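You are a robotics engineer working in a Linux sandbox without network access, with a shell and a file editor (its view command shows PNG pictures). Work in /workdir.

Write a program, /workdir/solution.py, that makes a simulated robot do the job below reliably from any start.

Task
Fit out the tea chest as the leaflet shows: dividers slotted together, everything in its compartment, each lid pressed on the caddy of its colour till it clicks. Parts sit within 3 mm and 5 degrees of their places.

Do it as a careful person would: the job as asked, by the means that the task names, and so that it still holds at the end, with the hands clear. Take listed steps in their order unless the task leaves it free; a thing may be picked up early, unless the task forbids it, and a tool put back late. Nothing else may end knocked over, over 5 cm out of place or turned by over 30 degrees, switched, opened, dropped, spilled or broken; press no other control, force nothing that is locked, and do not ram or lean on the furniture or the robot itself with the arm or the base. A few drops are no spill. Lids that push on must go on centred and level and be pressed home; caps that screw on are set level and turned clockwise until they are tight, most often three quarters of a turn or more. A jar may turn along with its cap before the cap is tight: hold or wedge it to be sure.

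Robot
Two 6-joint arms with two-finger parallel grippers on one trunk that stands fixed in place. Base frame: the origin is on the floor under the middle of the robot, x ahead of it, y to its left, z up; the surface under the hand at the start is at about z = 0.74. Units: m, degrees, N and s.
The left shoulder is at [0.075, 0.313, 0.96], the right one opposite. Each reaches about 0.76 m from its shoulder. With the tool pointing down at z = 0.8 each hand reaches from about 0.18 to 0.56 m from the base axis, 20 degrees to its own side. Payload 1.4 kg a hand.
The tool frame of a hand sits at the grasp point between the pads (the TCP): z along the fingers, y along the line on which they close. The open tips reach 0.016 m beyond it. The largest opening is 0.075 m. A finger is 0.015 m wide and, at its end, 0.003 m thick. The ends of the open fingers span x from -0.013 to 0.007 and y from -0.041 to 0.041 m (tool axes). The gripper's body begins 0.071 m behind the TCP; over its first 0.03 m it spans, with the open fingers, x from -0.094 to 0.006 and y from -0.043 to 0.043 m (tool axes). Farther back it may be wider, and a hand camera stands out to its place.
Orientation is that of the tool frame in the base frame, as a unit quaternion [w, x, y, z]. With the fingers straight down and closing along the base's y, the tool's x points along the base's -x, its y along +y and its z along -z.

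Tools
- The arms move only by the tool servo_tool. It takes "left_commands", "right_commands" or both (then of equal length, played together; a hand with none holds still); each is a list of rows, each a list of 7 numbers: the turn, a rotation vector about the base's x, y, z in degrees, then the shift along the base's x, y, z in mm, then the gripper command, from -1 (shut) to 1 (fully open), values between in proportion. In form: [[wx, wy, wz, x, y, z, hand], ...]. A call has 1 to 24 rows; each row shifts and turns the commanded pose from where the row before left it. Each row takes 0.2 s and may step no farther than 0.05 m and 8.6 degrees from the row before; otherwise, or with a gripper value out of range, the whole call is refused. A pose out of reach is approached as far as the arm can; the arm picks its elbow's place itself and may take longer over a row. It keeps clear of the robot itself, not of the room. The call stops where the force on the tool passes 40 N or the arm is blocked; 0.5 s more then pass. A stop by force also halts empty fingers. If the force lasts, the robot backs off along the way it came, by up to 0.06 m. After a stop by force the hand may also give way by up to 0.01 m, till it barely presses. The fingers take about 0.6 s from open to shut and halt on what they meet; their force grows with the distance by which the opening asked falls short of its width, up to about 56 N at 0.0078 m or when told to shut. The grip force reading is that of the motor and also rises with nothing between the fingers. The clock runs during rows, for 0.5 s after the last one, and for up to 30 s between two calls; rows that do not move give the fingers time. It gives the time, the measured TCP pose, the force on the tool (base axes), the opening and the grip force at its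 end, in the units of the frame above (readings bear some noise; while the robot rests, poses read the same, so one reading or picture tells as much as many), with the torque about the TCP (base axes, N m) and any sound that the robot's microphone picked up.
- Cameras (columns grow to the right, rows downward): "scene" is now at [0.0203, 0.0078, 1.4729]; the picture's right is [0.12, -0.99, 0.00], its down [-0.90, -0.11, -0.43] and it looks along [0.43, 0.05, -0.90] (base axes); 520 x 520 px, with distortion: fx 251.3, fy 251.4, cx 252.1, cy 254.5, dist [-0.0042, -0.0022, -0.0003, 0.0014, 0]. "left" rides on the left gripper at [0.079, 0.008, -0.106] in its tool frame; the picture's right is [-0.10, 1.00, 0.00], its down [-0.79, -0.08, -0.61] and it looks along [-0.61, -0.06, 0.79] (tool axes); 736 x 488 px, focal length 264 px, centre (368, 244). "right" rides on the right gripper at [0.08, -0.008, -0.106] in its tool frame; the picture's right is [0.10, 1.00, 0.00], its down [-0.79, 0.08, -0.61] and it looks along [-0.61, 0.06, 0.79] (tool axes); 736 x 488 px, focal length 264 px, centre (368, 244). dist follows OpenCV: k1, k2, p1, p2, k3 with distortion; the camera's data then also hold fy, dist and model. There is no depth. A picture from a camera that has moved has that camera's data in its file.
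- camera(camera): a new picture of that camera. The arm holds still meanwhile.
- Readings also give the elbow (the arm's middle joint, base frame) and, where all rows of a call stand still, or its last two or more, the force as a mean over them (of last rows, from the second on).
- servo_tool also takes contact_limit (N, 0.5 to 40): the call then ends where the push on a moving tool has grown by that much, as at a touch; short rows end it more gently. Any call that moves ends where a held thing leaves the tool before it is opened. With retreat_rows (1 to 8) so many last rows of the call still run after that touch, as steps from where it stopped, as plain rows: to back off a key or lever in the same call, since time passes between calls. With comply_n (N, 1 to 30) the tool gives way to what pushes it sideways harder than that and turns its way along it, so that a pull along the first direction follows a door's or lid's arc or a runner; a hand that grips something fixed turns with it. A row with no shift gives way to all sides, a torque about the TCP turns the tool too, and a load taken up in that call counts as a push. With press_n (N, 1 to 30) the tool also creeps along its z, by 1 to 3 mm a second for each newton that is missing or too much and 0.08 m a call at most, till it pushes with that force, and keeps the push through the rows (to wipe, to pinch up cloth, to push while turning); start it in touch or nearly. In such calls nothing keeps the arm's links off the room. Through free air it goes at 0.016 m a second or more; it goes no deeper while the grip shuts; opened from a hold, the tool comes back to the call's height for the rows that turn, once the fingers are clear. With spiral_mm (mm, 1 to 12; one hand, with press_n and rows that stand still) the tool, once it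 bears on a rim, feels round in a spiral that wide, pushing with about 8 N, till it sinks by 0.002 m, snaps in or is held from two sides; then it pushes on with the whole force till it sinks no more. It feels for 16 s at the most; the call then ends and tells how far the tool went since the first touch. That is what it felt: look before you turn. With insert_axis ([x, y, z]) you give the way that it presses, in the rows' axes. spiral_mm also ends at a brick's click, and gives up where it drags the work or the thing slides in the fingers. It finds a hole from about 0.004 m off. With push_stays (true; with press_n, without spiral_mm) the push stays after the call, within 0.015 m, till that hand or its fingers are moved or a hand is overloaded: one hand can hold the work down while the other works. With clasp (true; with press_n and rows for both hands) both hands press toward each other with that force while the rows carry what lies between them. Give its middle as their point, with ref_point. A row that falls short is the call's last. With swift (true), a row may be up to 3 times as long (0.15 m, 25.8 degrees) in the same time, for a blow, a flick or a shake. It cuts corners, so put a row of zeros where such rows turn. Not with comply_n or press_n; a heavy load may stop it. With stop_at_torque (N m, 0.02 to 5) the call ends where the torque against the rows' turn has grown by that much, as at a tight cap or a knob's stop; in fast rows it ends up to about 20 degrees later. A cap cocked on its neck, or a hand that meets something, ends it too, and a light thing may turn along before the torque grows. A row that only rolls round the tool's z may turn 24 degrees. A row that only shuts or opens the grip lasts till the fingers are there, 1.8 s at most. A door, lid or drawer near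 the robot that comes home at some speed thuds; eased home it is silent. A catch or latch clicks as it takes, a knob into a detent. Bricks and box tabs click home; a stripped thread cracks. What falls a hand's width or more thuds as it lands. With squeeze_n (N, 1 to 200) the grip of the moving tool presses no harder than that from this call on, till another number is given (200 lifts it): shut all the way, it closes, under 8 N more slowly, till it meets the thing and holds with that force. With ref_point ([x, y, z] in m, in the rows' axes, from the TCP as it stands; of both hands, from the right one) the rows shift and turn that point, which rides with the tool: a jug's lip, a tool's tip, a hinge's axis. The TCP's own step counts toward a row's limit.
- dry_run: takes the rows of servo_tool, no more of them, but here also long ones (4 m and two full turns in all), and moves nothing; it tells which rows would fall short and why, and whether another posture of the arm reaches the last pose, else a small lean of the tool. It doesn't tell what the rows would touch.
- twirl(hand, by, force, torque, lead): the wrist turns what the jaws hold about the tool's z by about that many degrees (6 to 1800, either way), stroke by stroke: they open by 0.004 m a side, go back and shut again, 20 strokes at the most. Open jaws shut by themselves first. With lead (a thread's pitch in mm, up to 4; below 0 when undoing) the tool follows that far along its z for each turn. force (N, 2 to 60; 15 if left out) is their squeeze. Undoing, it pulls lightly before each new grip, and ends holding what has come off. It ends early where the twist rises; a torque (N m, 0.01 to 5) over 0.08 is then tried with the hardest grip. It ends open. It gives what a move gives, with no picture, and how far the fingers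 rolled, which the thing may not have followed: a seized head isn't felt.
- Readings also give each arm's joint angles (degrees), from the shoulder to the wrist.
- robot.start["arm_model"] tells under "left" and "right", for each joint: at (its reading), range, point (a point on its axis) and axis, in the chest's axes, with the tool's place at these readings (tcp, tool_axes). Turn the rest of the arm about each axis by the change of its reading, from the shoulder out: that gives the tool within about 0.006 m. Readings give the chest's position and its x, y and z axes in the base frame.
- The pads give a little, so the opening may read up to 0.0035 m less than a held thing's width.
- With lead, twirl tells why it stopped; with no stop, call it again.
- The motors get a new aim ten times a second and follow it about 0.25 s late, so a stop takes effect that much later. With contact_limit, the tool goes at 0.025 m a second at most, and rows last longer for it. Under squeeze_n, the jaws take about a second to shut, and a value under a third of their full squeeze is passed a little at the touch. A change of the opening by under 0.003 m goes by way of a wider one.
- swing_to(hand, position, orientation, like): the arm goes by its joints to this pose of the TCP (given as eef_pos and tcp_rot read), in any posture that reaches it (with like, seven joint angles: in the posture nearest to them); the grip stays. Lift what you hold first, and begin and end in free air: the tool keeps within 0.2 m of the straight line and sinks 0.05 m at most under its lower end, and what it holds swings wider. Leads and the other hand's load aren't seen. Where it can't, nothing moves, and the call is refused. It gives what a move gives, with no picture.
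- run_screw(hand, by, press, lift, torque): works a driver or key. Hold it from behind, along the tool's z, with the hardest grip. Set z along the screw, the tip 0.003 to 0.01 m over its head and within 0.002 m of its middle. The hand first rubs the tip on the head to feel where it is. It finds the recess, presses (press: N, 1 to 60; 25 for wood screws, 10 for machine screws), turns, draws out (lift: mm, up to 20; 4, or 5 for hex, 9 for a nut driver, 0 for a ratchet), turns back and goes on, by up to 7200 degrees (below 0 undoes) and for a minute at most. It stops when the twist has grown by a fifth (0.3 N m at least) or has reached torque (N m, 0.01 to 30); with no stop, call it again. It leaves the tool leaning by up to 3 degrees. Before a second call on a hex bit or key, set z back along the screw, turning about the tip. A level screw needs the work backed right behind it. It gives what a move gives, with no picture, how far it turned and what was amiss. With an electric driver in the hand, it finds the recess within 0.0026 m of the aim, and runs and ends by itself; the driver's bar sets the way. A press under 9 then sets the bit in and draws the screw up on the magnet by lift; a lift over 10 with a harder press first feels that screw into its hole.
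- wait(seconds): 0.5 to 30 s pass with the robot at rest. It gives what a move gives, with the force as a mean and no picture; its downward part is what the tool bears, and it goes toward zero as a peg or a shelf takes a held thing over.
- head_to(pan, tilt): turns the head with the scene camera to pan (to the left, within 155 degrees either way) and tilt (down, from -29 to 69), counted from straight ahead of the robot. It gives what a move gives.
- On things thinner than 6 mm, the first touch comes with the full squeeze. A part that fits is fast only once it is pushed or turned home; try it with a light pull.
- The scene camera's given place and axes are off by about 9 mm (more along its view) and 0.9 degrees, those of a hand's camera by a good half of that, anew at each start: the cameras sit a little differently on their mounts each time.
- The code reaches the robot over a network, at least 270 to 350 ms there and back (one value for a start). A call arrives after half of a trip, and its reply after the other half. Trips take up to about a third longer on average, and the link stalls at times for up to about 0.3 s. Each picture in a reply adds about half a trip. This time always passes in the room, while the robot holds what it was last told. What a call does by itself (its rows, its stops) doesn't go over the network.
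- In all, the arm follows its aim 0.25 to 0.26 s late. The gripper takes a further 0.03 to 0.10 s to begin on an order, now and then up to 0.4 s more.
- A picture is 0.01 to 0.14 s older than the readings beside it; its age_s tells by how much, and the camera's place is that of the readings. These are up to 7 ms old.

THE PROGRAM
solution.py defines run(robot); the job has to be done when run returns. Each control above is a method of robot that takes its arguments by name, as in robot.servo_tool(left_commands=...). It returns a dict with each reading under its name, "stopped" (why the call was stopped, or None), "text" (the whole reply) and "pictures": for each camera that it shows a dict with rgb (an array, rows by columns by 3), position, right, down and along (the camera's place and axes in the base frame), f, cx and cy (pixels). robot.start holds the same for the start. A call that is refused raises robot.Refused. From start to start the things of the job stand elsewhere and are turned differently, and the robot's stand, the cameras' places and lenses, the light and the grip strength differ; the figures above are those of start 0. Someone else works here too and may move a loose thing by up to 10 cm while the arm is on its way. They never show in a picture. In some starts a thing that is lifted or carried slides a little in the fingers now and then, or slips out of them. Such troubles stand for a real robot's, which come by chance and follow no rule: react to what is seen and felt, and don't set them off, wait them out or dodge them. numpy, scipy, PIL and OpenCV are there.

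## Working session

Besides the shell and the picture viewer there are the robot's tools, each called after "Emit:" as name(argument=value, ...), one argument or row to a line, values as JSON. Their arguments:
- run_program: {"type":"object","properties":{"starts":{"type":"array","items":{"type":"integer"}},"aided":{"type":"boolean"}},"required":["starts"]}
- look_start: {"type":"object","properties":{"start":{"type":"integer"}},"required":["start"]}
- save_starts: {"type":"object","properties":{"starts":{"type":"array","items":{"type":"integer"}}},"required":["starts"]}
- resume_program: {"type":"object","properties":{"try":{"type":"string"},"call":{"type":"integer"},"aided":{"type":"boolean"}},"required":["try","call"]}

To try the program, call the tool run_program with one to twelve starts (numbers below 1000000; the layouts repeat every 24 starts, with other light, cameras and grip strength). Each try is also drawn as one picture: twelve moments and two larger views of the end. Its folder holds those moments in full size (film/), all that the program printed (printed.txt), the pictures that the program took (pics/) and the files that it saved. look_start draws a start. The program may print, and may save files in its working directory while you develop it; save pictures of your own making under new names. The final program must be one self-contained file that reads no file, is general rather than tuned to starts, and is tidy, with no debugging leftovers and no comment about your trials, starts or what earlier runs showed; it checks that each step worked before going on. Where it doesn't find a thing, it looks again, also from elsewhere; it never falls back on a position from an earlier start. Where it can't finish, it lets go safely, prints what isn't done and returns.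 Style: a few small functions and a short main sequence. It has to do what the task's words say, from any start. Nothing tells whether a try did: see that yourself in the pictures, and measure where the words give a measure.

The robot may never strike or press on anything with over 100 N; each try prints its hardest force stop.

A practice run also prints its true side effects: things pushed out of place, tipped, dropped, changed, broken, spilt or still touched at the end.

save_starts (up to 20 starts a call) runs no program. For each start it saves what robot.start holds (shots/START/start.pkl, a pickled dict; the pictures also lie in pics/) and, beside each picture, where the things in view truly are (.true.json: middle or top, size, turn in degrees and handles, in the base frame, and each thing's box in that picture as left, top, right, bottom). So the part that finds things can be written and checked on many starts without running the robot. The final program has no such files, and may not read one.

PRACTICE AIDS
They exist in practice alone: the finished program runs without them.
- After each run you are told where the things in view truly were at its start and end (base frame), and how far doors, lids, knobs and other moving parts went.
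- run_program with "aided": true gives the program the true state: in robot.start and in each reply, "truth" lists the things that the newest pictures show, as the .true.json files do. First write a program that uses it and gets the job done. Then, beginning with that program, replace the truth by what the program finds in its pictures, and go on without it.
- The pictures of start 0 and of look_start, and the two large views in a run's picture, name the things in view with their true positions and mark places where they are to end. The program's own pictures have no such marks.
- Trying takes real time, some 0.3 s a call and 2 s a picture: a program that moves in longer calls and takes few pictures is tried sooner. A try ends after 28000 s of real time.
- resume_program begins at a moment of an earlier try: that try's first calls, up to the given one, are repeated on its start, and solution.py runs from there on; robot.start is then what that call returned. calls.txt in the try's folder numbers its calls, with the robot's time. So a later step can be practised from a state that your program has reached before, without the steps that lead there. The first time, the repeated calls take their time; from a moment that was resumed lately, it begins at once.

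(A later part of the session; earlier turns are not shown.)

View /workdir/v/a.png

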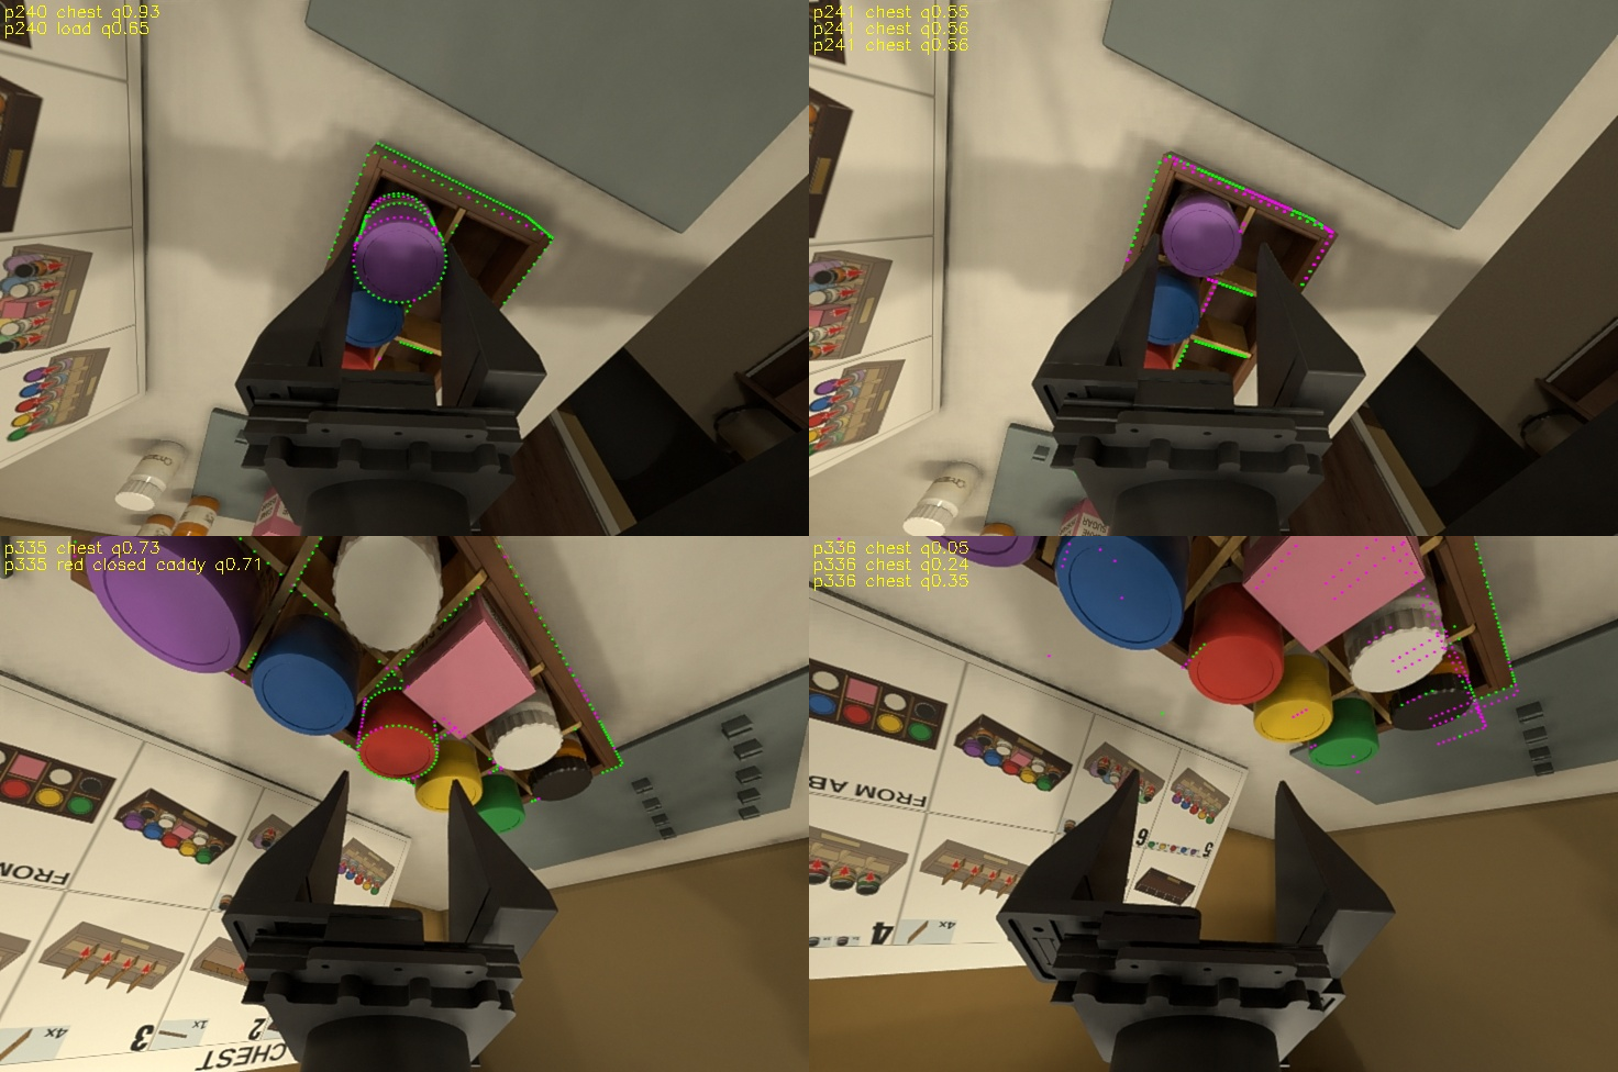

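```bash
cd /workdir && ls src && wc -l src/* && cat src/d_arm.py
```

```text
a_geometry.py
b_shapes.py
c_vision.py
d_arm.py
e_survey.py
f_detect.py
g_plan.py
h_bench.py
i_skills.py
z_main.py
  168 src/a_geometry.py
  180 src/b_shapes.py
  306 src/c_vision.py
  253 src/d_arm.py
  152 src/e_survey.py
  160 src/f_detect.py
  119 src/g_plan.py
  239 src/h_bench.py
  207 src/i_skills.py
  103 src/z_main.py
 1887 total


# ---------------------------------------------------------------- arms

TABLE, MAT = 740., 8.
CRUISE = TABLE + 92
# By how many degrees each joint trails its command through friction, and gives under 1 N m.
FRICTION = np.array([.15, .38, .3, .3, .24, .19])
SOFTNESS = np.array([1., 1, 1, 4.2, 4.2, 4.2])
# What may be amiss with an arm: joint offsets, the seat of its hand, the seat of its base.
ERROR_SPREAD = np.array([.8, 1, 1, 4, 3, 4, 1, 1, .7, .3, .3, .2, 10, 2.5, 4, .25, .8, .01])
PARKED = np.array([-25., -22, 112, 78, 90, -25])


def camera_pose(picture):
    pose = shift(*np.multiply(picture["position"], 1000))
    axes = np.transpose([picture[axis] for axis in ("right", "down", "along")])
    pose[:3, :3] = Rotation.from_matrix(axes).as_matrix()
    return pose


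def white_of(rgb):
    pixels = rgb[::4, ::4].reshape(-1, 3).astype(float)
    brightness = pixels.sum(1)
    return np.median(pixels[brightness >= np.percentile(brightness, 85)], 0)


class Arm:
    """One arm. Its methods take and give true poses; joint angles are as they are read."""

    def __init__(self, robot, name, side):
        self.robot, self.name, self.side = robot, name, side
        self.error = np.zeros(len(ERROR_SPREAD))
        self.grip, self.load, self.white, self.clicked = 1., None, None, False
        self.tried = []
        self.take_reading(robot.start)
        self.aim, self.command, self.drift = self.joints, self.joints, np.zeros(6)
        self.given_mount = inv(forward(side, self.joints)) @ camera_pose(robot.start["pictures"][name])
        self.mount = self.given_mount

    def take_reading(self, reply):
        w, x, y, z = reply[f"{self.name}_tcp_rot"]
        pose = shift(*np.multiply(reply[f"{self.name}_eef_pos"], 1000))
        pose[:3, :3] = Rotation.from_quat([x, y, z, w]).as_matrix()
        self.joints = inverse(self.side, pose)[0]
        self.opening = reply[f"{self.name}_grip_width"] * 1000
        self.force = np.array(reply[f"{self.name}_force"])
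        self.reply = reply
        if self.load:
            self.load[0].pose = self.tool @ self.load[1]

    @staticmethod
    def joint_errors(joints, error):
        """By how much the joints truly differ from their readings: offsets, and sag."""
        out = np.sin(np.radians(np.cumsum(joints[..., 1:4], -1) - [0, ELBOW_BEND, 0]))
        return error[:6] + out @ [[0, .57, 0, 0, 0, 0], [0, .3, .15, 0, 0, 0], [0, 0, .1, .7, 0, 0]]

    def base_error(self, error):
        return shift(*shoulder(self.side)) @ twist(error[12:]) @ shift(*-shoulder(self.side))

    def tool_at(self, joints, error=None):
        error = self.error if error is None else error
        true = joints + self.joint_errors(joints, error)
        return self.base_error(error) @ forward(self.side, true) @ twist(error[6:12])

    @property
    def tool(self):
        return self.tool_at(self.joints)

    def joints_for(self, tool):
        """The joint readings for the pose(s), and the margin left to the arm's limits."""
        tool = inv(self.base_error(self.error)) @ tool @ inv(twist(self.error[6:12]))
        true, slack = inverse(self.side, tool)
        joints = true - self.joint_errors(true - self.joint_errors(true, self.error), self.error)
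        room = np.minimum(joints - LOWEST, HIGHEST - joints).min(-1) - 3
        return joints, np.minimum(np.minimum(room, slack - 2), joints[..., 2] - ELBOW_BEND - 6)

    def drawn_in(self, tool, margin=0):
        """The pose, drawn toward the shoulder as far as it takes to reach it with the margin."""
        inward = unit((shoulder(self.side) - place_of(tool)) * [1, 1, 0])
        poses = shift(*np.outer(inward, np.arange(0, 150, 2))) @ tool
        margins = self.joints_for(poses)[1]
        return poses[np.argmax(margins > (margin if margins.max() > margin else 0))]

    def staleness(self, tools):
        """How much each of the poses is like one that has been tried for the same part."""
        return sum(np.exp(-norm(step_between(tools, tried) / [40, 40, 40, 25, 25, 25]) ** 2) for tried in self.tried)

    def points(self):
        """Points on the hand and on what it holds, in the tool frame."""
        points = hand_points(self.opening)
        if self.load:
            thing, hold = self.load
            points = np.vstack([points, thing.corners(hold)])
        return points

    def bottom(self, tool):
        return apply(tool, self.points())[..., Z].min(-1)

    def send(self, path):
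        """Commands a list of joint angles, and makes sure of the load."""
        path = [self.command, *path]
        path = [self.command] + [row for a, b in zip(path, path[1:]) for row in self.swing(a, b, 48, 8.4)]
        poses = forward(self.side, np.array(path))
        rows = [[*map(float, step[3:]), *map(float, step[:3]), self.grip]
                for step in step_between(poses[:-1], poses[1:])]
        for first in range(0, len(rows), 24):
            try:
                reply = self.robot.servo_tool(**{f"{self.name}_commands": rows[first:first + 24]})
            except self.robot.Refused as refusal:
                self.rebase()
                raise Setback(f"a move of the {self.name} arm was refused: {refusal}")
            self.take_reading(reply)
            self.command = path[min(first + 24, len(rows))]
            self.clicked |= "snap" in reply["text"] or "click" in reply["text"]
            trouble = reply["stopped"] or "out of reach" in reply["text"] and "out of reach"
            if trouble:
                self.rebase()
            if self.load and self.opening < .7 * self.load[0].size[Y] - 1.5:
                thing, self.load = self.load[0], None
                raise thing.lose("has slipped out")
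            if trouble:
                raise Setback(f"the {self.name} arm fell short: {trouble}")

    def rebase(self):
        """Lets the place where the arm has come to rest count as its aim."""
        self.aim, self.command = self.joints, self.joints + self.drift

    def push(self, path):
        """Leads the joints along a path, each commanded ahead by what friction holds back."""
        commands = []
        for joints in path:
            self.drift = np.clip(self.drift + 8 * (joints - self.aim), -FRICTION, FRICTION)
            self.aim = joints
            commands.append(joints + self.drift)
        self.send(commands + commands[-1:])

    def move(self, path):
        """Follows a path through free air."""
        self.push(path)
        miss = step_between(self.tool, self.tool_at(self.aim))
        LOG('  move', self.name, len(path), 'miss', -miss, 'F', self.force)
        self.rebase()
        if norm(miss[:3]) > 35:
            raise Setback(f"the {self.name} arm did not get where it was sent")

    def swing(self, start, end, pace=36., turning=7.):
        """Rows that lead by the joints from start to end."""
        for count in itertools.count(1):
            path = np.linspace(start, end, count + 1)
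            poses = forward(self.side, path)
            steps = step_between(poses[:-1], poses[1:])
            if norm(steps[:, :3]).max() <= pace and norm(steps[:, 3:]).max() <= turning:
                return list(path[1:])

    def line(self, start, goal, pace):
        """Rows that lead straight from the joint angles at start to the goal pose."""
        pose = self.tool_at(start)
        step = step_between(pose, goal)
        count = int(max(norm(step[:3]) / pace, norm(step[3:]) / min(6, pace / 2))) + 1
        path = [start]
        for k in range(1, count + 1):
            path += self.swing(path[-1], self.joints_for(self.drawn_in(stepped(pose, step * k / count)))[0])
        return path[1:]

    def raised(self, tool, height):
        return self.drawn_in(shift(z=max(0, height - self.bottom(tool))) @ tool, 6)

    def route(self, goal):
        """Rows that lead up, over all that stands on the table, and down to the goal."""
        for height in CRUISE + np.arange(0, 120, 15):
            up, over = (self.raised(pose, height) for pose in (self.tool_at(self.aim), goal))
            across = self.swing(self.joints_for(up)[0], self.joints_for(over)[0])
            if self.bottom(self.tool_at(np.array(across))).min() > CRUISE - 4:
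                break
        rise = self.line(self.aim, up, 25)
        rise += rise[-1:] * (len(rise) > 1)
        descent = self.line(across[-1], goal, 20)
        return rise + across + across[-1:] * (len(descent) > 1) + descent

    def travel(self, goal):
        self.move(self.route(goal))

    def slide(self, goal, pace=12.):
        self.move(self.line(self.aim, goal, pace))

    def rise(self):
        """Draws the hand straight up, clear of all that stands on the table."""
        if self.bottom(self.tool) < CRUISE - 10:
            self.move(self.line(self.aim, self.raised(self.tool, CRUISE), 10))

    def settle(self, goal, within=.7, tries=6):
        """Nudges the load, or else the fingertips, to the goal; the height may be less exact."""
        points = self.load[0].corners(self.load[1]) if self.load else np.array([[0, 0, 16.]])
        lead = self.joints.copy()
        for _ in range(tries):
            miss = apply(goal, points) - apply(self.tool, points)
            if (np.maximum(norm(miss[:, :2]), abs(miss[:, Z]) - 1.3) < within + norm(points) / 200).all():
                break
            aim = self.drawn_in(shift(z=-np.clip(miss[:, Z].mean(), -.7, .7)) @ goal)
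            nudge = .8 * (self.joints_for(aim)[0] - self.joints)
            lead += nudge
            self.send([self.command + nudge])
            held_up = norm(jacobian(self.side, self.joints)[:3] @ (lead - self.joints)) > 14
            if held_up:
                self.send([self.command + self.joints - lead])
            self.drift = np.clip(self.command - self.joints, -FRICTION, FRICTION)
            self.rebase()
            LOG('    nudge', step_between(goal, self.tool))
            if held_up:
                raise Setback(f"something holds the {self.name} hand up")

    def lean(self, *goals, pace=6.):
        """Aims at goals, one after the other, that something may be in the way of."""
        path = [self.aim]
        for goal in goals:
            path += self.line(path[-1], goal, pace)
        self.push(path[1:])
        LOG('  lean', self.name, len(path) - 1, 'miss', step_between(goals[-1], self.tool), 'F', self.force, self.reply[f'{self.name}_wrist_torque'])

    def press(self, force):
        """Pushes straight down with the force, till the next move."""
        give = SOFTNESS * np.degrees(jacobian(self.side, self.joints)[Z]) * -force / 1000
        self.send([*np.linspace(self.command, self.aim + self.drift + give, 7)[[1, 2, 3, 4, 5, 6, 6, 6]]])
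        LOG('  press', force, 'miss', step_between(self.tool_at(self.aim), self.tool), 'F', self.force, self.clicked)

    def park(self):
        if abs(self.joints - PARKED).max() > 3:
            self.travel(self.tool_at(PARKED))

    def holding(self, pose):
        """The tool pose at which the load has the given pose."""
        return pose @ inv(self.load[1])

        """The opening that the fingers take with the next move."""
        self.grip = float(np.clip(2 * opening / FULL_OPENING - 1, -1, 1))

    def grip_now(self, opening):
        self.set_grip(opening)
        self.push([self.aim])

    def look(self):
        picture = self.robot.camera(camera=self.name)["pictures"][self.name]
        self.joints = inverse(self.side, camera_pose(picture) @ inv(self.given_mount))[0]
        if self.load:
            self.load[0].pose = self.tool @ self.load[1]
        if self.white is None:
            self.white = white_of(picture["rgb"])
        view = View(picture, self.tool @ self.mount, self.white)
        view.cover(self.tool, self.opening)
        view.arm, view.joints = self, self.joints
        return view
```

```bash
cd /workdir && cat src/a_geometry.py src/b_shapes.py
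```

```text
"""Fits out the tea chest: dividers, caddies, lids, then the jars and the carton.

Lengths are in mm, angles in degrees, and a pose is a 4 x 4 matrix in the base frame.
The arms' readings are only roughly true, so each arm is first calibrated against the
chest, and every grasp and placement is then aimed from pictures of the hand cameras.
"""
import contextlib
import copy
import itertools

import cv2
import numpy as np
from scipy.optimize import least_squares
from scipy.spatial.transform import Rotation

cv2.setNumThreads(1)
X, Y, Z = 0, 1, 2
RANDOM = np.random.default_rng(1)


class Setback(Exception):
    """A step did not work out and has to be planned anew."""


# ---------------------------------------------------------------- geometry

def shift(x=0., y=0., z=0.):
    poses = np.tile(np.eye(4), np.broadcast(x, y, z).shape + (1, 1))
    poses[..., X, 3], poses[..., Y, 3], poses[..., Z, 3] = x, y, z
    return poses


def turn(axis, angle):
    angle = np.radians(angle)
    a, b = (axis + 1) % 3, (axis + 2) % 3
    poses = np.tile(np.eye(4), angle.shape + (1, 1))
    poses[..., a, a] = poses[..., b, b] = np.cos(angle)
    poses[..., b, a], poses[..., a, b] = np.sin(angle), -np.sin(angle)
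    return poses


def twist(vector):
    """The pose(s) of a shift and a rotation vector, given as six numbers."""
    vector = np.array(vector, float)
    poses = shift(*vector[..., :3].T)
    poses[..., :3, :3] = Rotation.from_rotvec(vector[..., 3:], degrees=True).as_matrix()
    return poses


def untwist(pose):
    rotation = Rotation.from_matrix(pose[..., :3, :3]).as_rotvec(degrees=True)
    return np.concatenate([pose[..., :3, 3], rotation], -1)


def inv(pose):
    return np.linalg.inv(pose)


def norm(vectors):
    return np.sqrt(np.einsum("...i,...i", vectors, vectors))


def unit(vectors):
    return vectors / np.maximum(norm(vectors), 1e-9)[..., None]


def place_of(pose):
    return pose[..., :3, 3]


def rotate(pose, vectors):
    return vectors @ np.swapaxes(pose[..., :3, :3], -1, -2)


def apply(pose, points):
    """Points in the frame of one pose, or of each of many, as seen from outside."""
    return rotate(pose, points) + (pose[..., None, :3, 3] if pose.ndim > 2 else pose[:3, 3])


def step_between(a, b):
    """The shift and the rotation vector, in base axes, that lead from pose a to pose b."""
    return np.concatenate([place_of(b) - place_of(a), untwist(b @ inv(a))[..., 3:]], -1)


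def stepped(pose, step):
    return shift(*(place_of(pose) + step[:3])) @ twist([0, 0, 0, *step[3:]]) \
        @ shift(*-place_of(pose)) @ pose


def heading_of(pose):
    return np.degrees(np.arctan2(pose[..., Y, X], pose[..., X, X]))


def lean_of(pose):
    return np.degrees(np.arccos(np.clip(pose[..., Z, Z], -1, 1)))


def grid(*axes):
    """All combinations of the values, as one flat array for each axis."""
    return [values.ravel() for values in np.meshgrid(*axes, indexing="ij")]


def pointing(heading, tilt):
    """The tool's attitude with the fingers tilted from straight down toward a heading."""
    return turn(Z, heading) @ turn(Y, 180. - np.asarray(tilt))


# ---------------------------------------------------------------- kinematics

LOWEST = np.array([-148., -88, 2, -88, 2, -118])
HIGHEST = np.array([173., 118, 175, 88, 178, 118])
UPPER_ARM, FOREARM, WRIST = 264., np.hypot(60, 245), 74.
ELBOW_BEND = np.degrees(np.arctan2(60, 245))
HAND = (44., 0., 166.3)


def shoulder(side):
    return np.array([60., 300. * side, 960.])


def elbow(side, joints):
    q = np.moveaxis(joints, -1, 0)
    return (shift(*shoulder(side)) @ turn(Z, -side * q[0]) @ shift(x=20)
            @ turn(Y, q[1]) @ shift(z=UPPER_ARM) @ turn(Y, q[2]))


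def forward(side, joints):
    q = np.moveaxis(joints, -1, 0)
    return (elbow(side, joints) @ shift(-60, 0, 245) @ turn(Y, q[3]) @ shift(z=WRIST)
            @ turn(X, -side * q[4]) @ turn(Y, q[5]) @ turn(X, 90. * side) @ shift(*HAND))


def skeleton(side, joints):
    """Points inside the forearm and the hand."""
    forearm = np.array([(0., 0, 0)] + [(-60, 0, z) for z in (60, 120, 180, 245)])
    hand = np.array([(-44., 0, -210), (-44, 0, -166), (-44, 0, -125), (60, 0, -112),
                     (-60, 0, -80), (-20, 0, -70), (-5, 0, -15)])
    return np.concatenate([apply(elbow(side, joints), forearm), apply(forward(side, joints), hand)], -2)


def arm_gap(side, joints, other_joints):
    """How near an arm comes to the other one, in each of its postures."""
    return norm(skeleton(side, joints)[..., None, :] - skeleton(-side, other_joints)).min((-1, -2))


def inverse(side, tool):
    """Joint angles for the tool pose(s), and by how many mm the arm could stretch farther."""
    wrist = place_of(tool @ inv(shift(*HAND))) - shoulder(side)
    bearing = np.degrees(np.arctan2(wrist[..., Y], wrist[..., X]))
    m = turn(Z, -bearing) @ tool @ turn(X, -90. * side)
    pitch = np.arctan2(-side * m[..., 0, 1], -side * m[..., 2, 1]) % (2 * np.pi)
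    swing = np.arccos(np.clip(m[..., 1, 1], -1, 1))
    roll = np.arctan2(-side * m[..., 1, 0], side * m[..., 1, 2])
    out = norm(wrist[..., :2]) - 20 - WRIST * np.sin(pitch)
    up = wrist[..., Z] - WRIST * np.cos(pitch)
    span = np.hypot(out, up)
    cosine = (span ** 2 - UPPER_ARM ** 2 - FOREARM ** 2) / (2 * UPPER_ARM * FOREARM)
    bend = np.arccos(np.clip(cosine, -1, 1))
    lift = np.arctan2(out, up) - np.arctan2(FOREARM * np.sin(bend),
                                            UPPER_ARM + FOREARM * np.cos(bend))
    bend += np.radians(ELBOW_BEND)
    rest = np.degrees([lift, bend, pitch - lift - bend, swing, roll])
    return np.stack([-side * bearing, *rest], -1), UPPER_ARM + FOREARM - span


def jacobian(side, joints):
    """The tool's shift and turn for one degree of each joint, as columns."""
    return step_between(forward(side, joints), forward(side, joints + .01 * np.eye(6))).T / .01


# ---------------------------------------------------------------- shapes

# Colours as hue, its spread, and the ranges of saturation and of brightness (table = 1).
COLOURS = {
    "brown": (25, 9, (.17, .8), (.04, .85)), "wood": (44, 6, (.35, 1.15), (.15, 1.6)),
    "green": (136, 22, (.3, 9), (.08, 9)), "yellow": (55, 7, (.85, 9), (.15, 9)),
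    "red": (4, 9, (.55, 9), (.15, 9)), "blue": (211, 16, (.35, 9), (.08, 9)),
    "purple": (280, 18, (.25, 9), (.08, 9)), "pink": (-24, 13, (.2, .75), (.2, 9)),
    "amber": (41, 7, (.95, 9), (.15, 9)), "dark": (0, 999, (-1, .6), (-1, .33)),
    "white": (0, 999, (-1, .2), (.4, 9)), "honey": (39, 6, (.5, 9), (.15, 9)),
    "grey": (0, 999, (-1, .45), (-1, .52)),
}
EDGE_STEP = 3.
CIRCLE = turn(Z, np.arange(0, 360, 8))[:, :3, X]


def samples(points, along, outward, colour):
    """Edge samples as rows: point, direction, the side facing out, and the colour inside."""
    rows = np.empty((len(points), 10))
    rows[:, :3], rows[:, 3:6], rows[:, 6:9] = points, along, outward
    rows[:, 9] = list(COLOURS).index(colour) if colour else -1
    return [rows]


def line(start, end, outward, colour=None, step=EDGE_STEP):
    span = np.subtract(end, start)
    count = int(np.clip(norm(span) / step, 2, 50))
    return samples(start + np.outer((np.arange(count) + .5) / count, span), unit(span), outward, colour)


def box_edges(eye, low, high, colour):
    """The edges of a box that show from the eye; those of its outline bear its colour."""
    corners, edges = np.array([low, high], float), []
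    for along, i, j in itertools.product(range(3), (0, 1), (0, 1)):
        a, b = (along + 1) % 3, (along + 2) % 3
        ends, outward = corners.copy(), np.zeros(3)
        ends[:, a], ends[:, b] = corners[i, a], corners[j, b]
        outward[a], outward[b] = 2 * i - 1, 2 * j - 1
        ray = eye - ends.mean(0)
        widths = (ray * outward)[[a, b]] * (corners[1] - corners[0])[[b, a]] / (ray @ ray)
        if widths.min() > .012:
            edges += line(*ends, outward, step=2 * EDGE_STEP)
        elif widths.max() > 0 > widths.min():
            edges += line(*ends, outward, colour)
    return edges


def rim_edges(eye, radius, height, up, colour, cap=None, flat=True):
    """The circle that ends a cylinder at its top (up = 1) or foot; if flat, an end face shows."""
    points, along = CIRCLE * radius + [0, 0, height], np.cross([0, 0, 1], CIRCLE)
    near = np.sum((eye - points) * CIRCLE, 1) > 0
    if not flat or (eye[Z] - height) * up <= 0:
        return samples(points[near], along[near], (0, 0, up), colour)
    return (samples(points[near], along[near], CIRCLE[near], None if cap == colour else cap)
            + samples(points[~near], along[~near], CIRCLE[~near], cap))


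def wall_edges(eye, radius, low, high, colour):
    """The two straight outlines of a cylinder."""
    if norm(eye[:2]) < 1.2 * radius:
        return []
    edges, spread = [], np.arccos(radius / norm(eye[:2]))
    for angle in np.arctan2(eye[Y], eye[X]) + np.array([spread, -spread]):
        radial = np.array([np.cos(angle), np.sin(angle), 0])
        edges += line(radial * radius + [0, 0, low], radial * radius + [0, 0, high], radial, colour)
    return edges


def chest_edges(eye, colour):
    edges = box_edges(eye, (-64.85, -149, 0), (64.85, 149, 45.2), colour)
    if -65 - eye[X] > .25 * norm(eye) ** 2 / 200:
        corners = np.array([(-65.6, y, z) for y, z in ((-40, 11.6), (40, 11.6), (40, 34.7), (-40, 34.7))])
        for start, end in zip(corners, np.roll(corners, 1, 0)):
            edges += line(start, end, (start + end) / 2 - corners.mean(0), "wood")
    return edges


def long_edges(eye, colour):
    return box_edges(eye, (-141.5, -2, 0), (141.5, 2, 38), colour)


def short_edges(eye, colour):
    return box_edges(eye, (-57.5, -2, 0), (57.5, 2, 38), colour)


def carton_edges(eye, colour):
    return box_edges(eye, (-23.3, -23.3, 0), (23.3, 23.3, 57.8), colour)


def lid_edges(eye, colour):
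    return (wall_edges(eye, 23.75, 0, 15, colour) + rim_edges(eye, 23.7, -.6, -1, colour, colour)
            + rim_edges(eye, 23.15, 15.3, 1, colour, colour))


def tin_edges(eye, colour):
    """A caddy's body, with the label round its waist."""
    return (rim_edges(eye, 22.9, 1.2, -1, colour) + wall_edges(eye, 23, 1, 10, colour)
            + rim_edges(eye, 23, 11.65, 1, colour, flat=False) + wall_edges(eye, 23, 12, 33, None)
            + rim_edges(eye, 23, 33.45, -1, colour, flat=False) + wall_edges(eye, 23, 34, 48, colour))


def caddy_edges(eye, colour):
    return (tin_edges(eye, colour) + rim_edges(eye, 23, 48.8, 1, colour, flat=False)
            + wall_edges(eye, 21.5, 50, 58, None) + rim_edges(eye, 19.65, 59.5, 1, None, "dark"))


def closed_caddy_edges(eye, colour):
    return (tin_edges(eye, colour) + wall_edges(eye, 23.75, 50, 65, colour)
            + rim_edges(eye, 23.15, 65.3, 1, colour, colour))


def jar_edges(eye, colour):
    body, cap, top, label, radius, crown = colour, colour, colour, [], 20.35, (19.85, 57.1)
    if colour == "amber":
        body, cap, top, radius, crown = "honey", "dark", "grey", 20, (19.35, 57.4)
        label = rim_edges(eye, 21.2, 11.9, 1, body, flat=False) + rim_edges(eye, 21.2, 30.2, -1, body, flat=False)
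    return (rim_edges(eye, 21, 1.2, -1, body, body) + wall_edges(eye, 21.2, 1, 11, body) + label
            + wall_edges(eye, 21.2, 12, 30, None) + wall_edges(eye, 21.2, 31, 41, body)
            + rim_edges(eye, radius, 45.3, -1, cap, flat=False) + wall_edges(eye, radius, 46, 56, cap)
            + rim_edges(eye, *crown, 1, top, top))


# Each kind's edges, its size, and whether it is round. Its origin is the middle of its foot.
KINDS = {
    "chest": (chest_edges, (130, 298, 45), False),
    "long divider": (long_edges, (283, 4, 38), False),
    "short divider": (short_edges, (115, 4, 38), False),
    "carton": (carton_edges, (47, 47, 58), False),
    "caddy": (caddy_edges, (46, 46, 60), True),
    "lid": (lid_edges, (48, 48, 16), True),
    "closed caddy": (closed_caddy_edges, (48, 48, 66), True),
    "jar": (jar_edges, (42, 42, 58), True),
}

# A finger's cross-sections: place along the tool's z, back edge along x, thickness.
FINGER = np.array([(16, -3, 2.9), (0, -17, 5.7), (-10.6, -28, 7.6), (-36, -53, 18.3),
                   (-46.5, -71, 22.6), (-58, -94, 23.5), (-70, -94, 24)])
FINGER_FRONT = 6.9
FULL_OPENING = 75.


def finger_sections(opening):
    """The corners of both fingers' cross-sections, as [finger, section, corner, xyz]."""
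    return np.array([[[(x, side * (opening / 2 + y), z)
                       for x in (FINGER_FRONT, back) for y in (0, thickness)]
                      for z, back, thickness in FINGER] for side in (-1, 1)])


def finger_edges(opening):
    """The fingers' outlines as their own camera sees them."""
    edges = []
    for side, finger in zip((-1, 1), finger_sections(opening)):
        edges += line(finger[0, 1], finger[2, 1], (0, side, 0), "dark", 2)
        edges += line(finger[2, 1], finger[4, 1], (0, side, 0), "dark")
        edges += line((-14.5, side * opening / 2, 3), (-46, side * (opening / 2 + 2.2), -28),
                      (0, -side, 0), "dark")
    return edges


def hand_points(opening):
    """Points on the fingers, the gripper's body, the wrist and the camera, in the tool frame."""
    sections = finger_sections(opening)
    tips = [sections[:, 0] + share * (sections[:, 1] - sections[:, 0]) for share in (.3, .6)]
    sections = np.concatenate([np.stack(tips, 1), sections, (sections[:, 2:3] + sections[:, 3:4]) / 2], 1)
    middles = (sections[:, :, :2] + sections[:, :, 2:]) / 2
    body = grid((-94, -44, 7), (-44, 0, 44), (-71, -100))
    wrist = grid((-76, -12), (-32, 32), (-150, -200))
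    camera = grid((66, 94), (-22, 22), (-98, -128))
    return np.vstack([sections.reshape(-1, 3), middles.reshape(-1, 3), *map(np.transpose, (body, wrist, camera))])


def hand_solids(tool, opening):
    """Boxes that hold a hand, to tell what it hides and where another hand cannot go."""
    boxes = [((-44, 0, -86), (51, 45, 17)), ((-44, 0, -170), (34, 34, 70)), ((45, 0, -116), (50, 22, 18))]
    for (tip, _, _), (root, back, thickness) in zip(FINGER[:-1], FINGER[1:]):
        boxes += [(((FINGER_FRONT + back) / 2, side * (opening + thickness) / 2, (tip + root) / 2),
                   ((FINGER_FRONT - back) / 2, thickness / 2, (tip - root) / 2)) for side in (-1, 1)]
    return [(tool @ shift(*at), np.array(half), False) for at, half in boxes]
```

```bash
cd /workdir && cat src/g_plan.py src/h_bench.py
```

```text
# ---------------------------------------------------------------- planning grips

PINCH = 8.
# For each kind: the height of the fingertips over its foot, and the places along it to grip.
GRIPS = {"long divider": (22, (0, -56, -112)), "short divider": (22, (-29,)), "carton": (42, (0,)),
         "caddy": (41, (0,)), "closed caddy": (51, (0,)), "jar": (43, (0,)), "lid": (2.5, (0,))}
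PICK_GAP, RELEASE_GAP = 18., 7.
RELAY_COST = 4.
BODY_FRONT, ARM_GAP = 170., 180.


def ways_to_hold(thing):
    """Tool poses in the thing's frame, and what speaks against each.

    A thing is held by its top, or by the very fingertips if it is far off, or by its side.
    """
    def by_top(tilts, pinch, height, along=0):
        attitudes = pointing(0, tilts) @ shift(z=-pinch)
        tips = apply(attitudes, finger_sections(0)[0, 0])[..., Z].min(1)
        return shift(x=along, z=height - tips) @ attitudes

    height, places = GRIPS[thing.kind]
    groups = [(by_top(np.arange(-40, 71, 5), PINCH, height, along), rank) for rank, along in enumerate(places)]
    if "divider" not in thing.kind:
        tilts = np.arange(48, 57) if thing.kind == "lid" else np.arange(58, 75, 2)
        groups += [(by_top(tilts, pinch, thing.size[Z] - 8), pinch - 8) for pinch in (13, 19, 25, 31)]
    if "divider" not in thing.kind and lean_of(thing.pose) > 45:
        groups += [(shift(z=thing.size[Z] * .58) @ pointing(0, np.arange(-175, 180, 10)) @ shift(z=-PINCH - 3), 0)]
    return np.concatenate([ways for ways, _ in groups]), np.concatenate([[cost] * len(ways) for ways, cost in groups])


def spun(thing, pose):
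    """The poses in which the thing looks the same; of a round one, the first has a level y."""
    if not thing.round:
        return pose @ turn(Z, np.arange(0, 360, 90 if thing.size[X] == thing.size[Y] else 180))
    level = np.degrees(np.arctan2(pose[Z, Y], pose[Z, X]))
    return pose @ turn(Z, level + np.arange(0, 360, 10))


def tool_costs(bench, arm, thing, pose, tools, leeway=0):
    """How awkward each tool pose is for holding the thing at the pose.

    The cost is endless where the arm does not reach or the hand would touch something.
    """
    points = hand_points(thing.size[Y] + bench.gap_at(pose))
    allowance = 5 * ramp(points[:, Z], -15, -70) - leeway
    low, high = (BODY_FRONT, bench.bounds[0, Y] - 150, min(thing.bottom(pose), TABLE + 10)), bench.bounds[1]
    costs = np.full(tools.shape[:-2], np.inf)
    joints, margins = arm.joints_for(tools)
    usable = (margins > -leeway) & (apply(tools, points[::5])[..., Z].min(-1) > low[Z] - leeway)
    usable[usable] = arm_gap(arm.side, joints[usable], PARKED) > ARM_GAP - 5 * leeway
    if usable.any():
        points = apply(tools[usable], points)
        near = [solid for solid in bench.solids(thing) if distances(place_of(pose), [solid]) < 200]
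        x, y, z = np.moveaxis(points, -1, 0)
        room = np.minimum.reduce([high[X] - x, x - low[X], high[Y] - y, y - low[Y], 3 * (z - low[Z])])
        room[z < CRUISE] = np.minimum(room[z < CRUISE], distances(points[z < CRUISE], near))
        room = (room - allowance).min(-1)
        costs[usable] = (np.where(room > 0, 8 * np.exp(-room / 2.5), np.inf) + 8 * np.exp(-margins[usable] / 5)
                         + ((180 - lean_of(tools[usable])) / 40) ** 2 + abs(joints[usable][:, 5]) / 300
                         + 1.5 * arm.staleness(tools[usable]))
    return costs


def grip_costs(bench, arm, thing, pose, ways):
    """For each way to hold the thing at the pose: the best tool pose, and its cost."""
    tools = spun(thing, pose) @ ways[:, None]
    costs = tool_costs(bench, arm, thing, pose, tools)
    return tools[np.arange(len(ways)), costs.argmin(1)], costs.min(1)


def stops_for(bench, thing):
    """Poses in which the thing may be put down on the free strip in front of the chest."""
    if "divider" in thing.kind:
        return []
    spots = apply(bench.chest.pose, np.transpose(grid((-175, -125), np.arange(-130, 131, 65), [20])))
    spots = spots[(distances(spots, bench.solids(thing)) > 45) & (spots[:, X] > bench.bounds[0, X] + 40)]
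    places = [(spot, rest) for spot in spots for rest in rests(thing, False)]
    if lean_of(thing.pose) > 45:
        places += [(spot, rest) for spot in spots[1:4] for rest in rests(thing, True)[:12]]
    return [shift(*spot[:2], TABLE + height) @ attitude @ shift(z=-thing.size[Z] / 2)
            for spot, (attitude, height) in places]


class Plan:
    """How a thing best gets to its slot: at once, or by way of stops on the table."""

    def __init__(self, bench, thing, slot):
        self.bench, self.thing = bench, thing
        self.ways, self.penalties = ways_to_hold(thing)
        self.poses = [bench.chest.pose @ slot.place] + stops_for(bench, thing)
        costs = np.array([[self.putting(arm, k, self.ways)[1] + self.penalties for arm in bench.arms]
                          for k in range(len(self.poses))])
        self.remaining = np.array([0] + [np.inf] * (len(costs) - 1))
        for _ in range(4):
            self.onward = (costs + self.remaining[:, None, None]).min(0)
            self.remaining[1:] = RELAY_COST + (costs[1:] + self.onward).min((1, 2))

    def putting(self, arm, k, ways):
        tools, costs = grip_costs(self.bench, arm, self.thing, self.poses[k], ways)
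        if k == 0:
            costs = 2 * costs + 20 * ramp(180 - lean_of(tools), 30, 70)
        return tools, costs

    def taking(self, arm):
        """What it costs to begin with this arm, the way to hold the thing, and the tool pose."""
        tools, costs = grip_costs(self.bench, arm, self.thing, self.thing.pose, self.ways)
        costs += self.penalties + self.onward[self.bench.arms.index(arm)]
        return costs.min(), self.ways[costs.argmin()], tools[costs.argmin()]

    def destination(self, arm):
        """Where the arm had best put the thing as it now holds it, and whether that is the slot."""
        options = [self.putting(arm, k, inv(arm.load[1])[None]) for k in range(len(self.poses))]
        costs = np.array([cost[0] for _, cost in options]) + np.minimum(self.remaining, 99)
        if np.isinf(costs.min()):
            raise Setback(f"the {arm.name} hand has no way to put the {self.thing} down")
        return options[costs.argmin()][0][0] @ arm.load[1], costs.argmin() == 0


# ---------------------------------------------------------------- the bench

FLOOR, DEPTH, LID_SEAT = 8., 37.7, 50.
IN_PLANE = np.array([1, 0, 1, 0, 1, 0])
TEAS = ("green", "yellow", "red", "blue", "purple")
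ROW = (112, 56, 0, -56, -112)
# The leaflet, in its order: what goes where in the chest.
LEAFLET = (
    [("long divider", "wood", shift(z=FLOOR) @ turn(Z, 90))]
    + [("short divider", "wood", shift(0, y, FLOOR)) for y in (-84, -28, 28, 84)]
    + [("caddy", tea, shift(28, y, FLOOR)) for tea, y in zip(TEAS, ROW)]
    + [("lid", tea, shift(28, y, FLOOR + LID_SEAT)) for tea, y in zip(TEAS, ROW)]
    + [("carton", "pink", shift(-28, 0, FLOOR))]
    + [("jar", colour, shift(-28, y, FLOOR))
       for colour, y in (("amber", -112), ("white", -56), ("white", 56), ("amber", 112))])


class Slot:
    """A place in the chest, and the part that has been put there."""

    def __init__(self, kind, colour, place):
        self.kind, self.colour, self.place, self.part = kind, colour, place, None
        self.tolerance = 2.

    def __str__(self):
        return f"{self.colour} {self.kind} at y = {self.place[Y, 3]:.0f} mm"

    def filled(self):
        return self.part is not None and self.part.stowed

    def miss(self, chest):
        """How far the part is off its place, in mm; a degree counts as 0.6 mm."""
        off = inv(chest.pose @ self.place) @ self.part.pose
        heading = 0 if self.part.round else abs((heading_of(off) + 45) % 90 - 45)
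        return max(norm(place_of(off)), .6 * lean_of(off), .6 * heading)

    def done(self, chest):
        """Whether the part sits well enough. A caddy is centred when it gets its lid."""
        return self.filled() and self.miss(chest) < min(self.tolerance, 3) + 3 * (self.kind == "caddy")


class Bench:
    """The arms, and what is known of the table: the chest, the parts, and their slots."""

    def __init__(self, robot):
        self.arms = [Arm(robot, "left", 1), Arm(robot, "right", -1)]
        self.slots = [Slot(*entry) for entry in LEAFLET]
        self.parts = [Thing(kind, colour) for kind, colour, _ in LEAFLET]
        self.robot, self.chest, self.bounds, self.chest_lost = robot, None, None, False

    def get_to_know(self):
        """Calibrates the arms, and finds the chest, the table's edges and the parts."""
        for arm in self.arms:
            arm.park()
        self.chest = find_chest(self.robot)
        views = survey(self.arms, self.chest, table_spots(self.chest), calibrate(self.arms, self.chest))
        self.bounds = table_bounds(views, self.chest)
        detect(views, [self.chest] + self.parts, self.parts, table_floor(self.bounds))
        LOG('bounds', self.bounds - place_of(self.chest.pose), 'missing', [str(part) for part in self.parts if part.pose is None])

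    def clear_view(self):
        for arm in self.arms:
            arm.rise()
            if not arm.load:
                arm.set_grip(FULL_OPENING)
            arm.park()

    def search(self, thing):
        """Looks for a thing around where it was last seen, or else for all loose ones anew."""
        spots, floors, wanted = table_spots(self.chest), table_floor(self.bounds), [thing]
        if thing.searches > 1 or thing.last_seen is not None and self.over_chest(thing.last_seen):
            floors = np.vstack([floors, chest_floors(self.chest)])
        if thing.last_seen is not None and thing.searches % 2 == 0:
            spots = spots[norm((spots - thing.last_seen)[:, :2]) < 140]
            floors = floors[norm((floors - thing.last_seen)[:, :2]) < 220]
        else:
            wanted = [part for part in self.parts if not part.stowed]
        thing.searches += 1
        self.clear_view()
        views = survey(self.arms, self.chest, spots)
        for part in wanted:
            part.pose = None
        detect(views, [self.chest] + self.parts, wanted, floors)
        LOG('search', thing, None if thing.pose is None else untwist(thing.pose))
        if thing.pose is None:
            raise Setback(f"the {thing} is not to be seen")

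    def search_chest(self):
        self.clear_view()
        self.set_chest(find_chest(self.robot).pose)
        self.chest_lost = False

    def other(self, arm):
        return self.arms[arm is self.arms[0]]

    def part(self, kind, colour):
        return next(part for part in self.parts if (part.kind, part.colour) == (kind, colour))

    def ready(self, slot):
        """Whether the earlier steps that the slot builds on are done."""
        return all(other.filled() for other in self.slots[:self.slots.index(slot)]
                   if "divider" in other.kind or slot.kind == "lid" and other.colour == slot.colour)

    def join(self, slot, arm):
        """Notes that the lid in the arm's fingers and its caddy are one thing from now on."""
        lid, caddy, lower = slot.part, self.part("caddy", slot.colour), shift(z=-LID_SEAT)
        closed = Thing("closed caddy", slot.colour, lid.pose @ lower)
        closed.taken_at, arm.load = closed.pose, (closed, arm.load[1] @ lower)
        slot.kind, slot.place, slot.part = closed.kind, slot.place @ lower, closed
        self.parts = [part for part in self.parts if part not in (lid, caddy)] + [closed]
        self.slots = [other for other in self.slots if other.part is not caddy]

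    def solids(self, *but):
        return solids_of([self.chest] + self.parts, but)

    def screens(self, view, *but):
        """All that may hide something from a hand's camera, the other hand included."""
        other = self.other(view.arm)
        return self.solids(*but) + hand_solids(other.tool, other.opening)

    def over_chest(self, point):
        return (abs(apply(inv(self.chest.pose), point))[:2] < self.chest.size[:2] / 2).all()

    def gap_at(self, pose):
        """By how much the fingers may open wider than a thing at the pose."""
        return RELEASE_GAP if self.over_chest(place_of(pose)) else PICK_GAP

    def set_chest(self, pose):
        for part in self.parts:
            if part.stowed:
                part.pose = pose @ inv(self.chest.pose) @ part.pose
        self.chest.pose = pose

    def dividers(self):
        return [part for part in self.parts if part.stowed and "divider" in part.kind]

    def chest_edges(self, eye):
        """The edges of the chest, and the far top edges of the dividers in it."""
        edges = self.chest.edges(eye)
        for part in self.dividers():
            seat = inv(self.chest.pose) @ part.pose
            away = -np.sign(apply(inv(seat), eye)[Y])
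            ends = apply(seat, np.array([(x * part.size[X], 2 * away, part.size[Z]) for x in (-.47, .47)]))
            edges += line(*ends, seat[:3, Y] * away, part.colour)
        return edges

    def chest_in(self, view):
        """The chest's pose as the picture shows it."""
        start = shift(*self.chest.pose[:2, 3], TABLE) @ turn(Z, heading_of(self.chest.pose))
        screens = self.screens(view, self.chest, *self.dividers())
        for slack in (4, 12, 30):
            fit = Fit(view, self.chest_edges, start, start, (slack, slack, 2.5, .6, .6, slack / 4), screens)
            LOG('  chest', view.arm.name, fit.offset, 'q', fit.quality, 'shown', fit.shown, norm(fit.spread.T))
            SHOW(view, fit, 'chest')
            if fit.quality > .6:
                return fit.pose
        self.chest_lost = True
        raise Setback("the chest is not where it was")

    def look_at_chest(self, arm):
        view = arm.look()
        self.set_chest(self.chest_in(view))
        return view

    def standing(self, view, part):
        """Fits a part that stands on the chest's floor."""
        seat = inv(self.chest.pose) @ part.pose
        start = self.chest.pose @ shift(*seat[:2, 3], FLOOR) @ turn(Z, heading_of(seat))
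        fit = Fit(view, part.edges, start, start, (2.5, 2.5, .3, .1, .1, 3), self.screens(view, part))
        LOG('  standing', part, untwist(inv(self.chest.pose) @ fit.pose), 'q', fit.support, fit.tint, 'shown', fit.shown)
        SHOW(view, fit, str(part))
        return fit

    def check(self, view, part):
        """Takes from a picture where a part stands in the chest. Tells whether it shows."""
        fit = self.standing(view, part)
        if fit.found():
            part.pose = fit.pose
        TRUTH('stowed', self, part)
        return fit.found()

    def review(self):
        """Looks from several sides at where the parts stand in the chest."""
        sightings = {part: [] for part in self.parts if part.stowed and part not in self.dividers()}
        self.clear_view()
        for view in survey(self.arms, self.chest, self.chest.corners()):
            self.set_chest(self.chest_in(view))
            for part, seen in sightings.items():
                fit = self.standing(view, part)
                if fit.found():
                    seen.append((untwist(inv(part.pose) @ fit.pose), (fit.shown * fit.support) ** 2))
        for part, seen in sightings.items():
            if seen:
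                offsets, weights = zip(*seen)
                part.pose = part.pose @ twist(np.average(offsets, 0, weights))
                TRUTH('review', self, part)
            else:
                part.lose("is not in its compartment")

    def sight(self, arm, thing, slack, height):
        """Takes a thing's pose from a new picture."""
        view = self.look_at_chest(arm) if self.over_chest(place_of(thing.pose)) else arm.look()
        if thing.stowed:
            self.check(view, thing)
            return
        fit = refit(view, thing, thing.pose, slack, self.screens(view, thing), height)
        LOG('  sight', thing, step_between(thing.pose, fit.pose), 'q', fit.support, fit.tint, 'shown', fit.shown, norm(fit.spread.T))
        SHOW(view, fit, str(thing))
        if not fit.found():
            raise thing.lose("is not where it was")
        thing.pose = fit.pose

    def measure(self, arm, watcher=None):
        """Takes from pictures where the chest is, and how the arm's load sits in its fingers.

        A watcher's side view adds how the load has slid and turned between the pads.
        """
        view, thing = self.look_at_chest(arm), arm.load[0]
        start, pinch = arm.tool @ twist(untwist(arm.load[1]) * IN_PLANE), arm.tool @ shift(z=PINCH)
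        if watcher:
            side = watcher.look()
            side.pose = self.chest.pose @ inv(self.chest_in(side)) @ side.pose
        for spread in ((3, .7, 3, .6, 4, .6), (8, 1, 8, 1, 12, 1)):
            fit = Fit(view.uncovered(), thing.edges, start, pinch, spread,
                      self.screens(view, thing) + hand_solids(arm.tool, arm.opening))
            LOG('  load', thing, fit.offset, 'q', fit.support, fit.tint, 'shown', fit.shown, norm(fit.spread.T))
            SHOW(view, fit, 'load')
            if watcher:
                fit = Fit(side, thing.edges, fit.pose if fit.found() else start, pinch,
                          spread * IN_PLANE + .01, self.screens(side, thing))
                LOG('  side', thing, fit.offset, 'q', fit.support, fit.tint, 'shown', fit.shown, norm(fit.spread.T))
                SHOW(side, fit, 'load')
            if fit.found():
                thing.pose, arm.load = fit.pose, (thing, inv(arm.tool) @ fit.pose)
                TRUTH('held', self, thing)
                return view
        raise Setback(f"the {thing} is not to be seen in the fingers")
```

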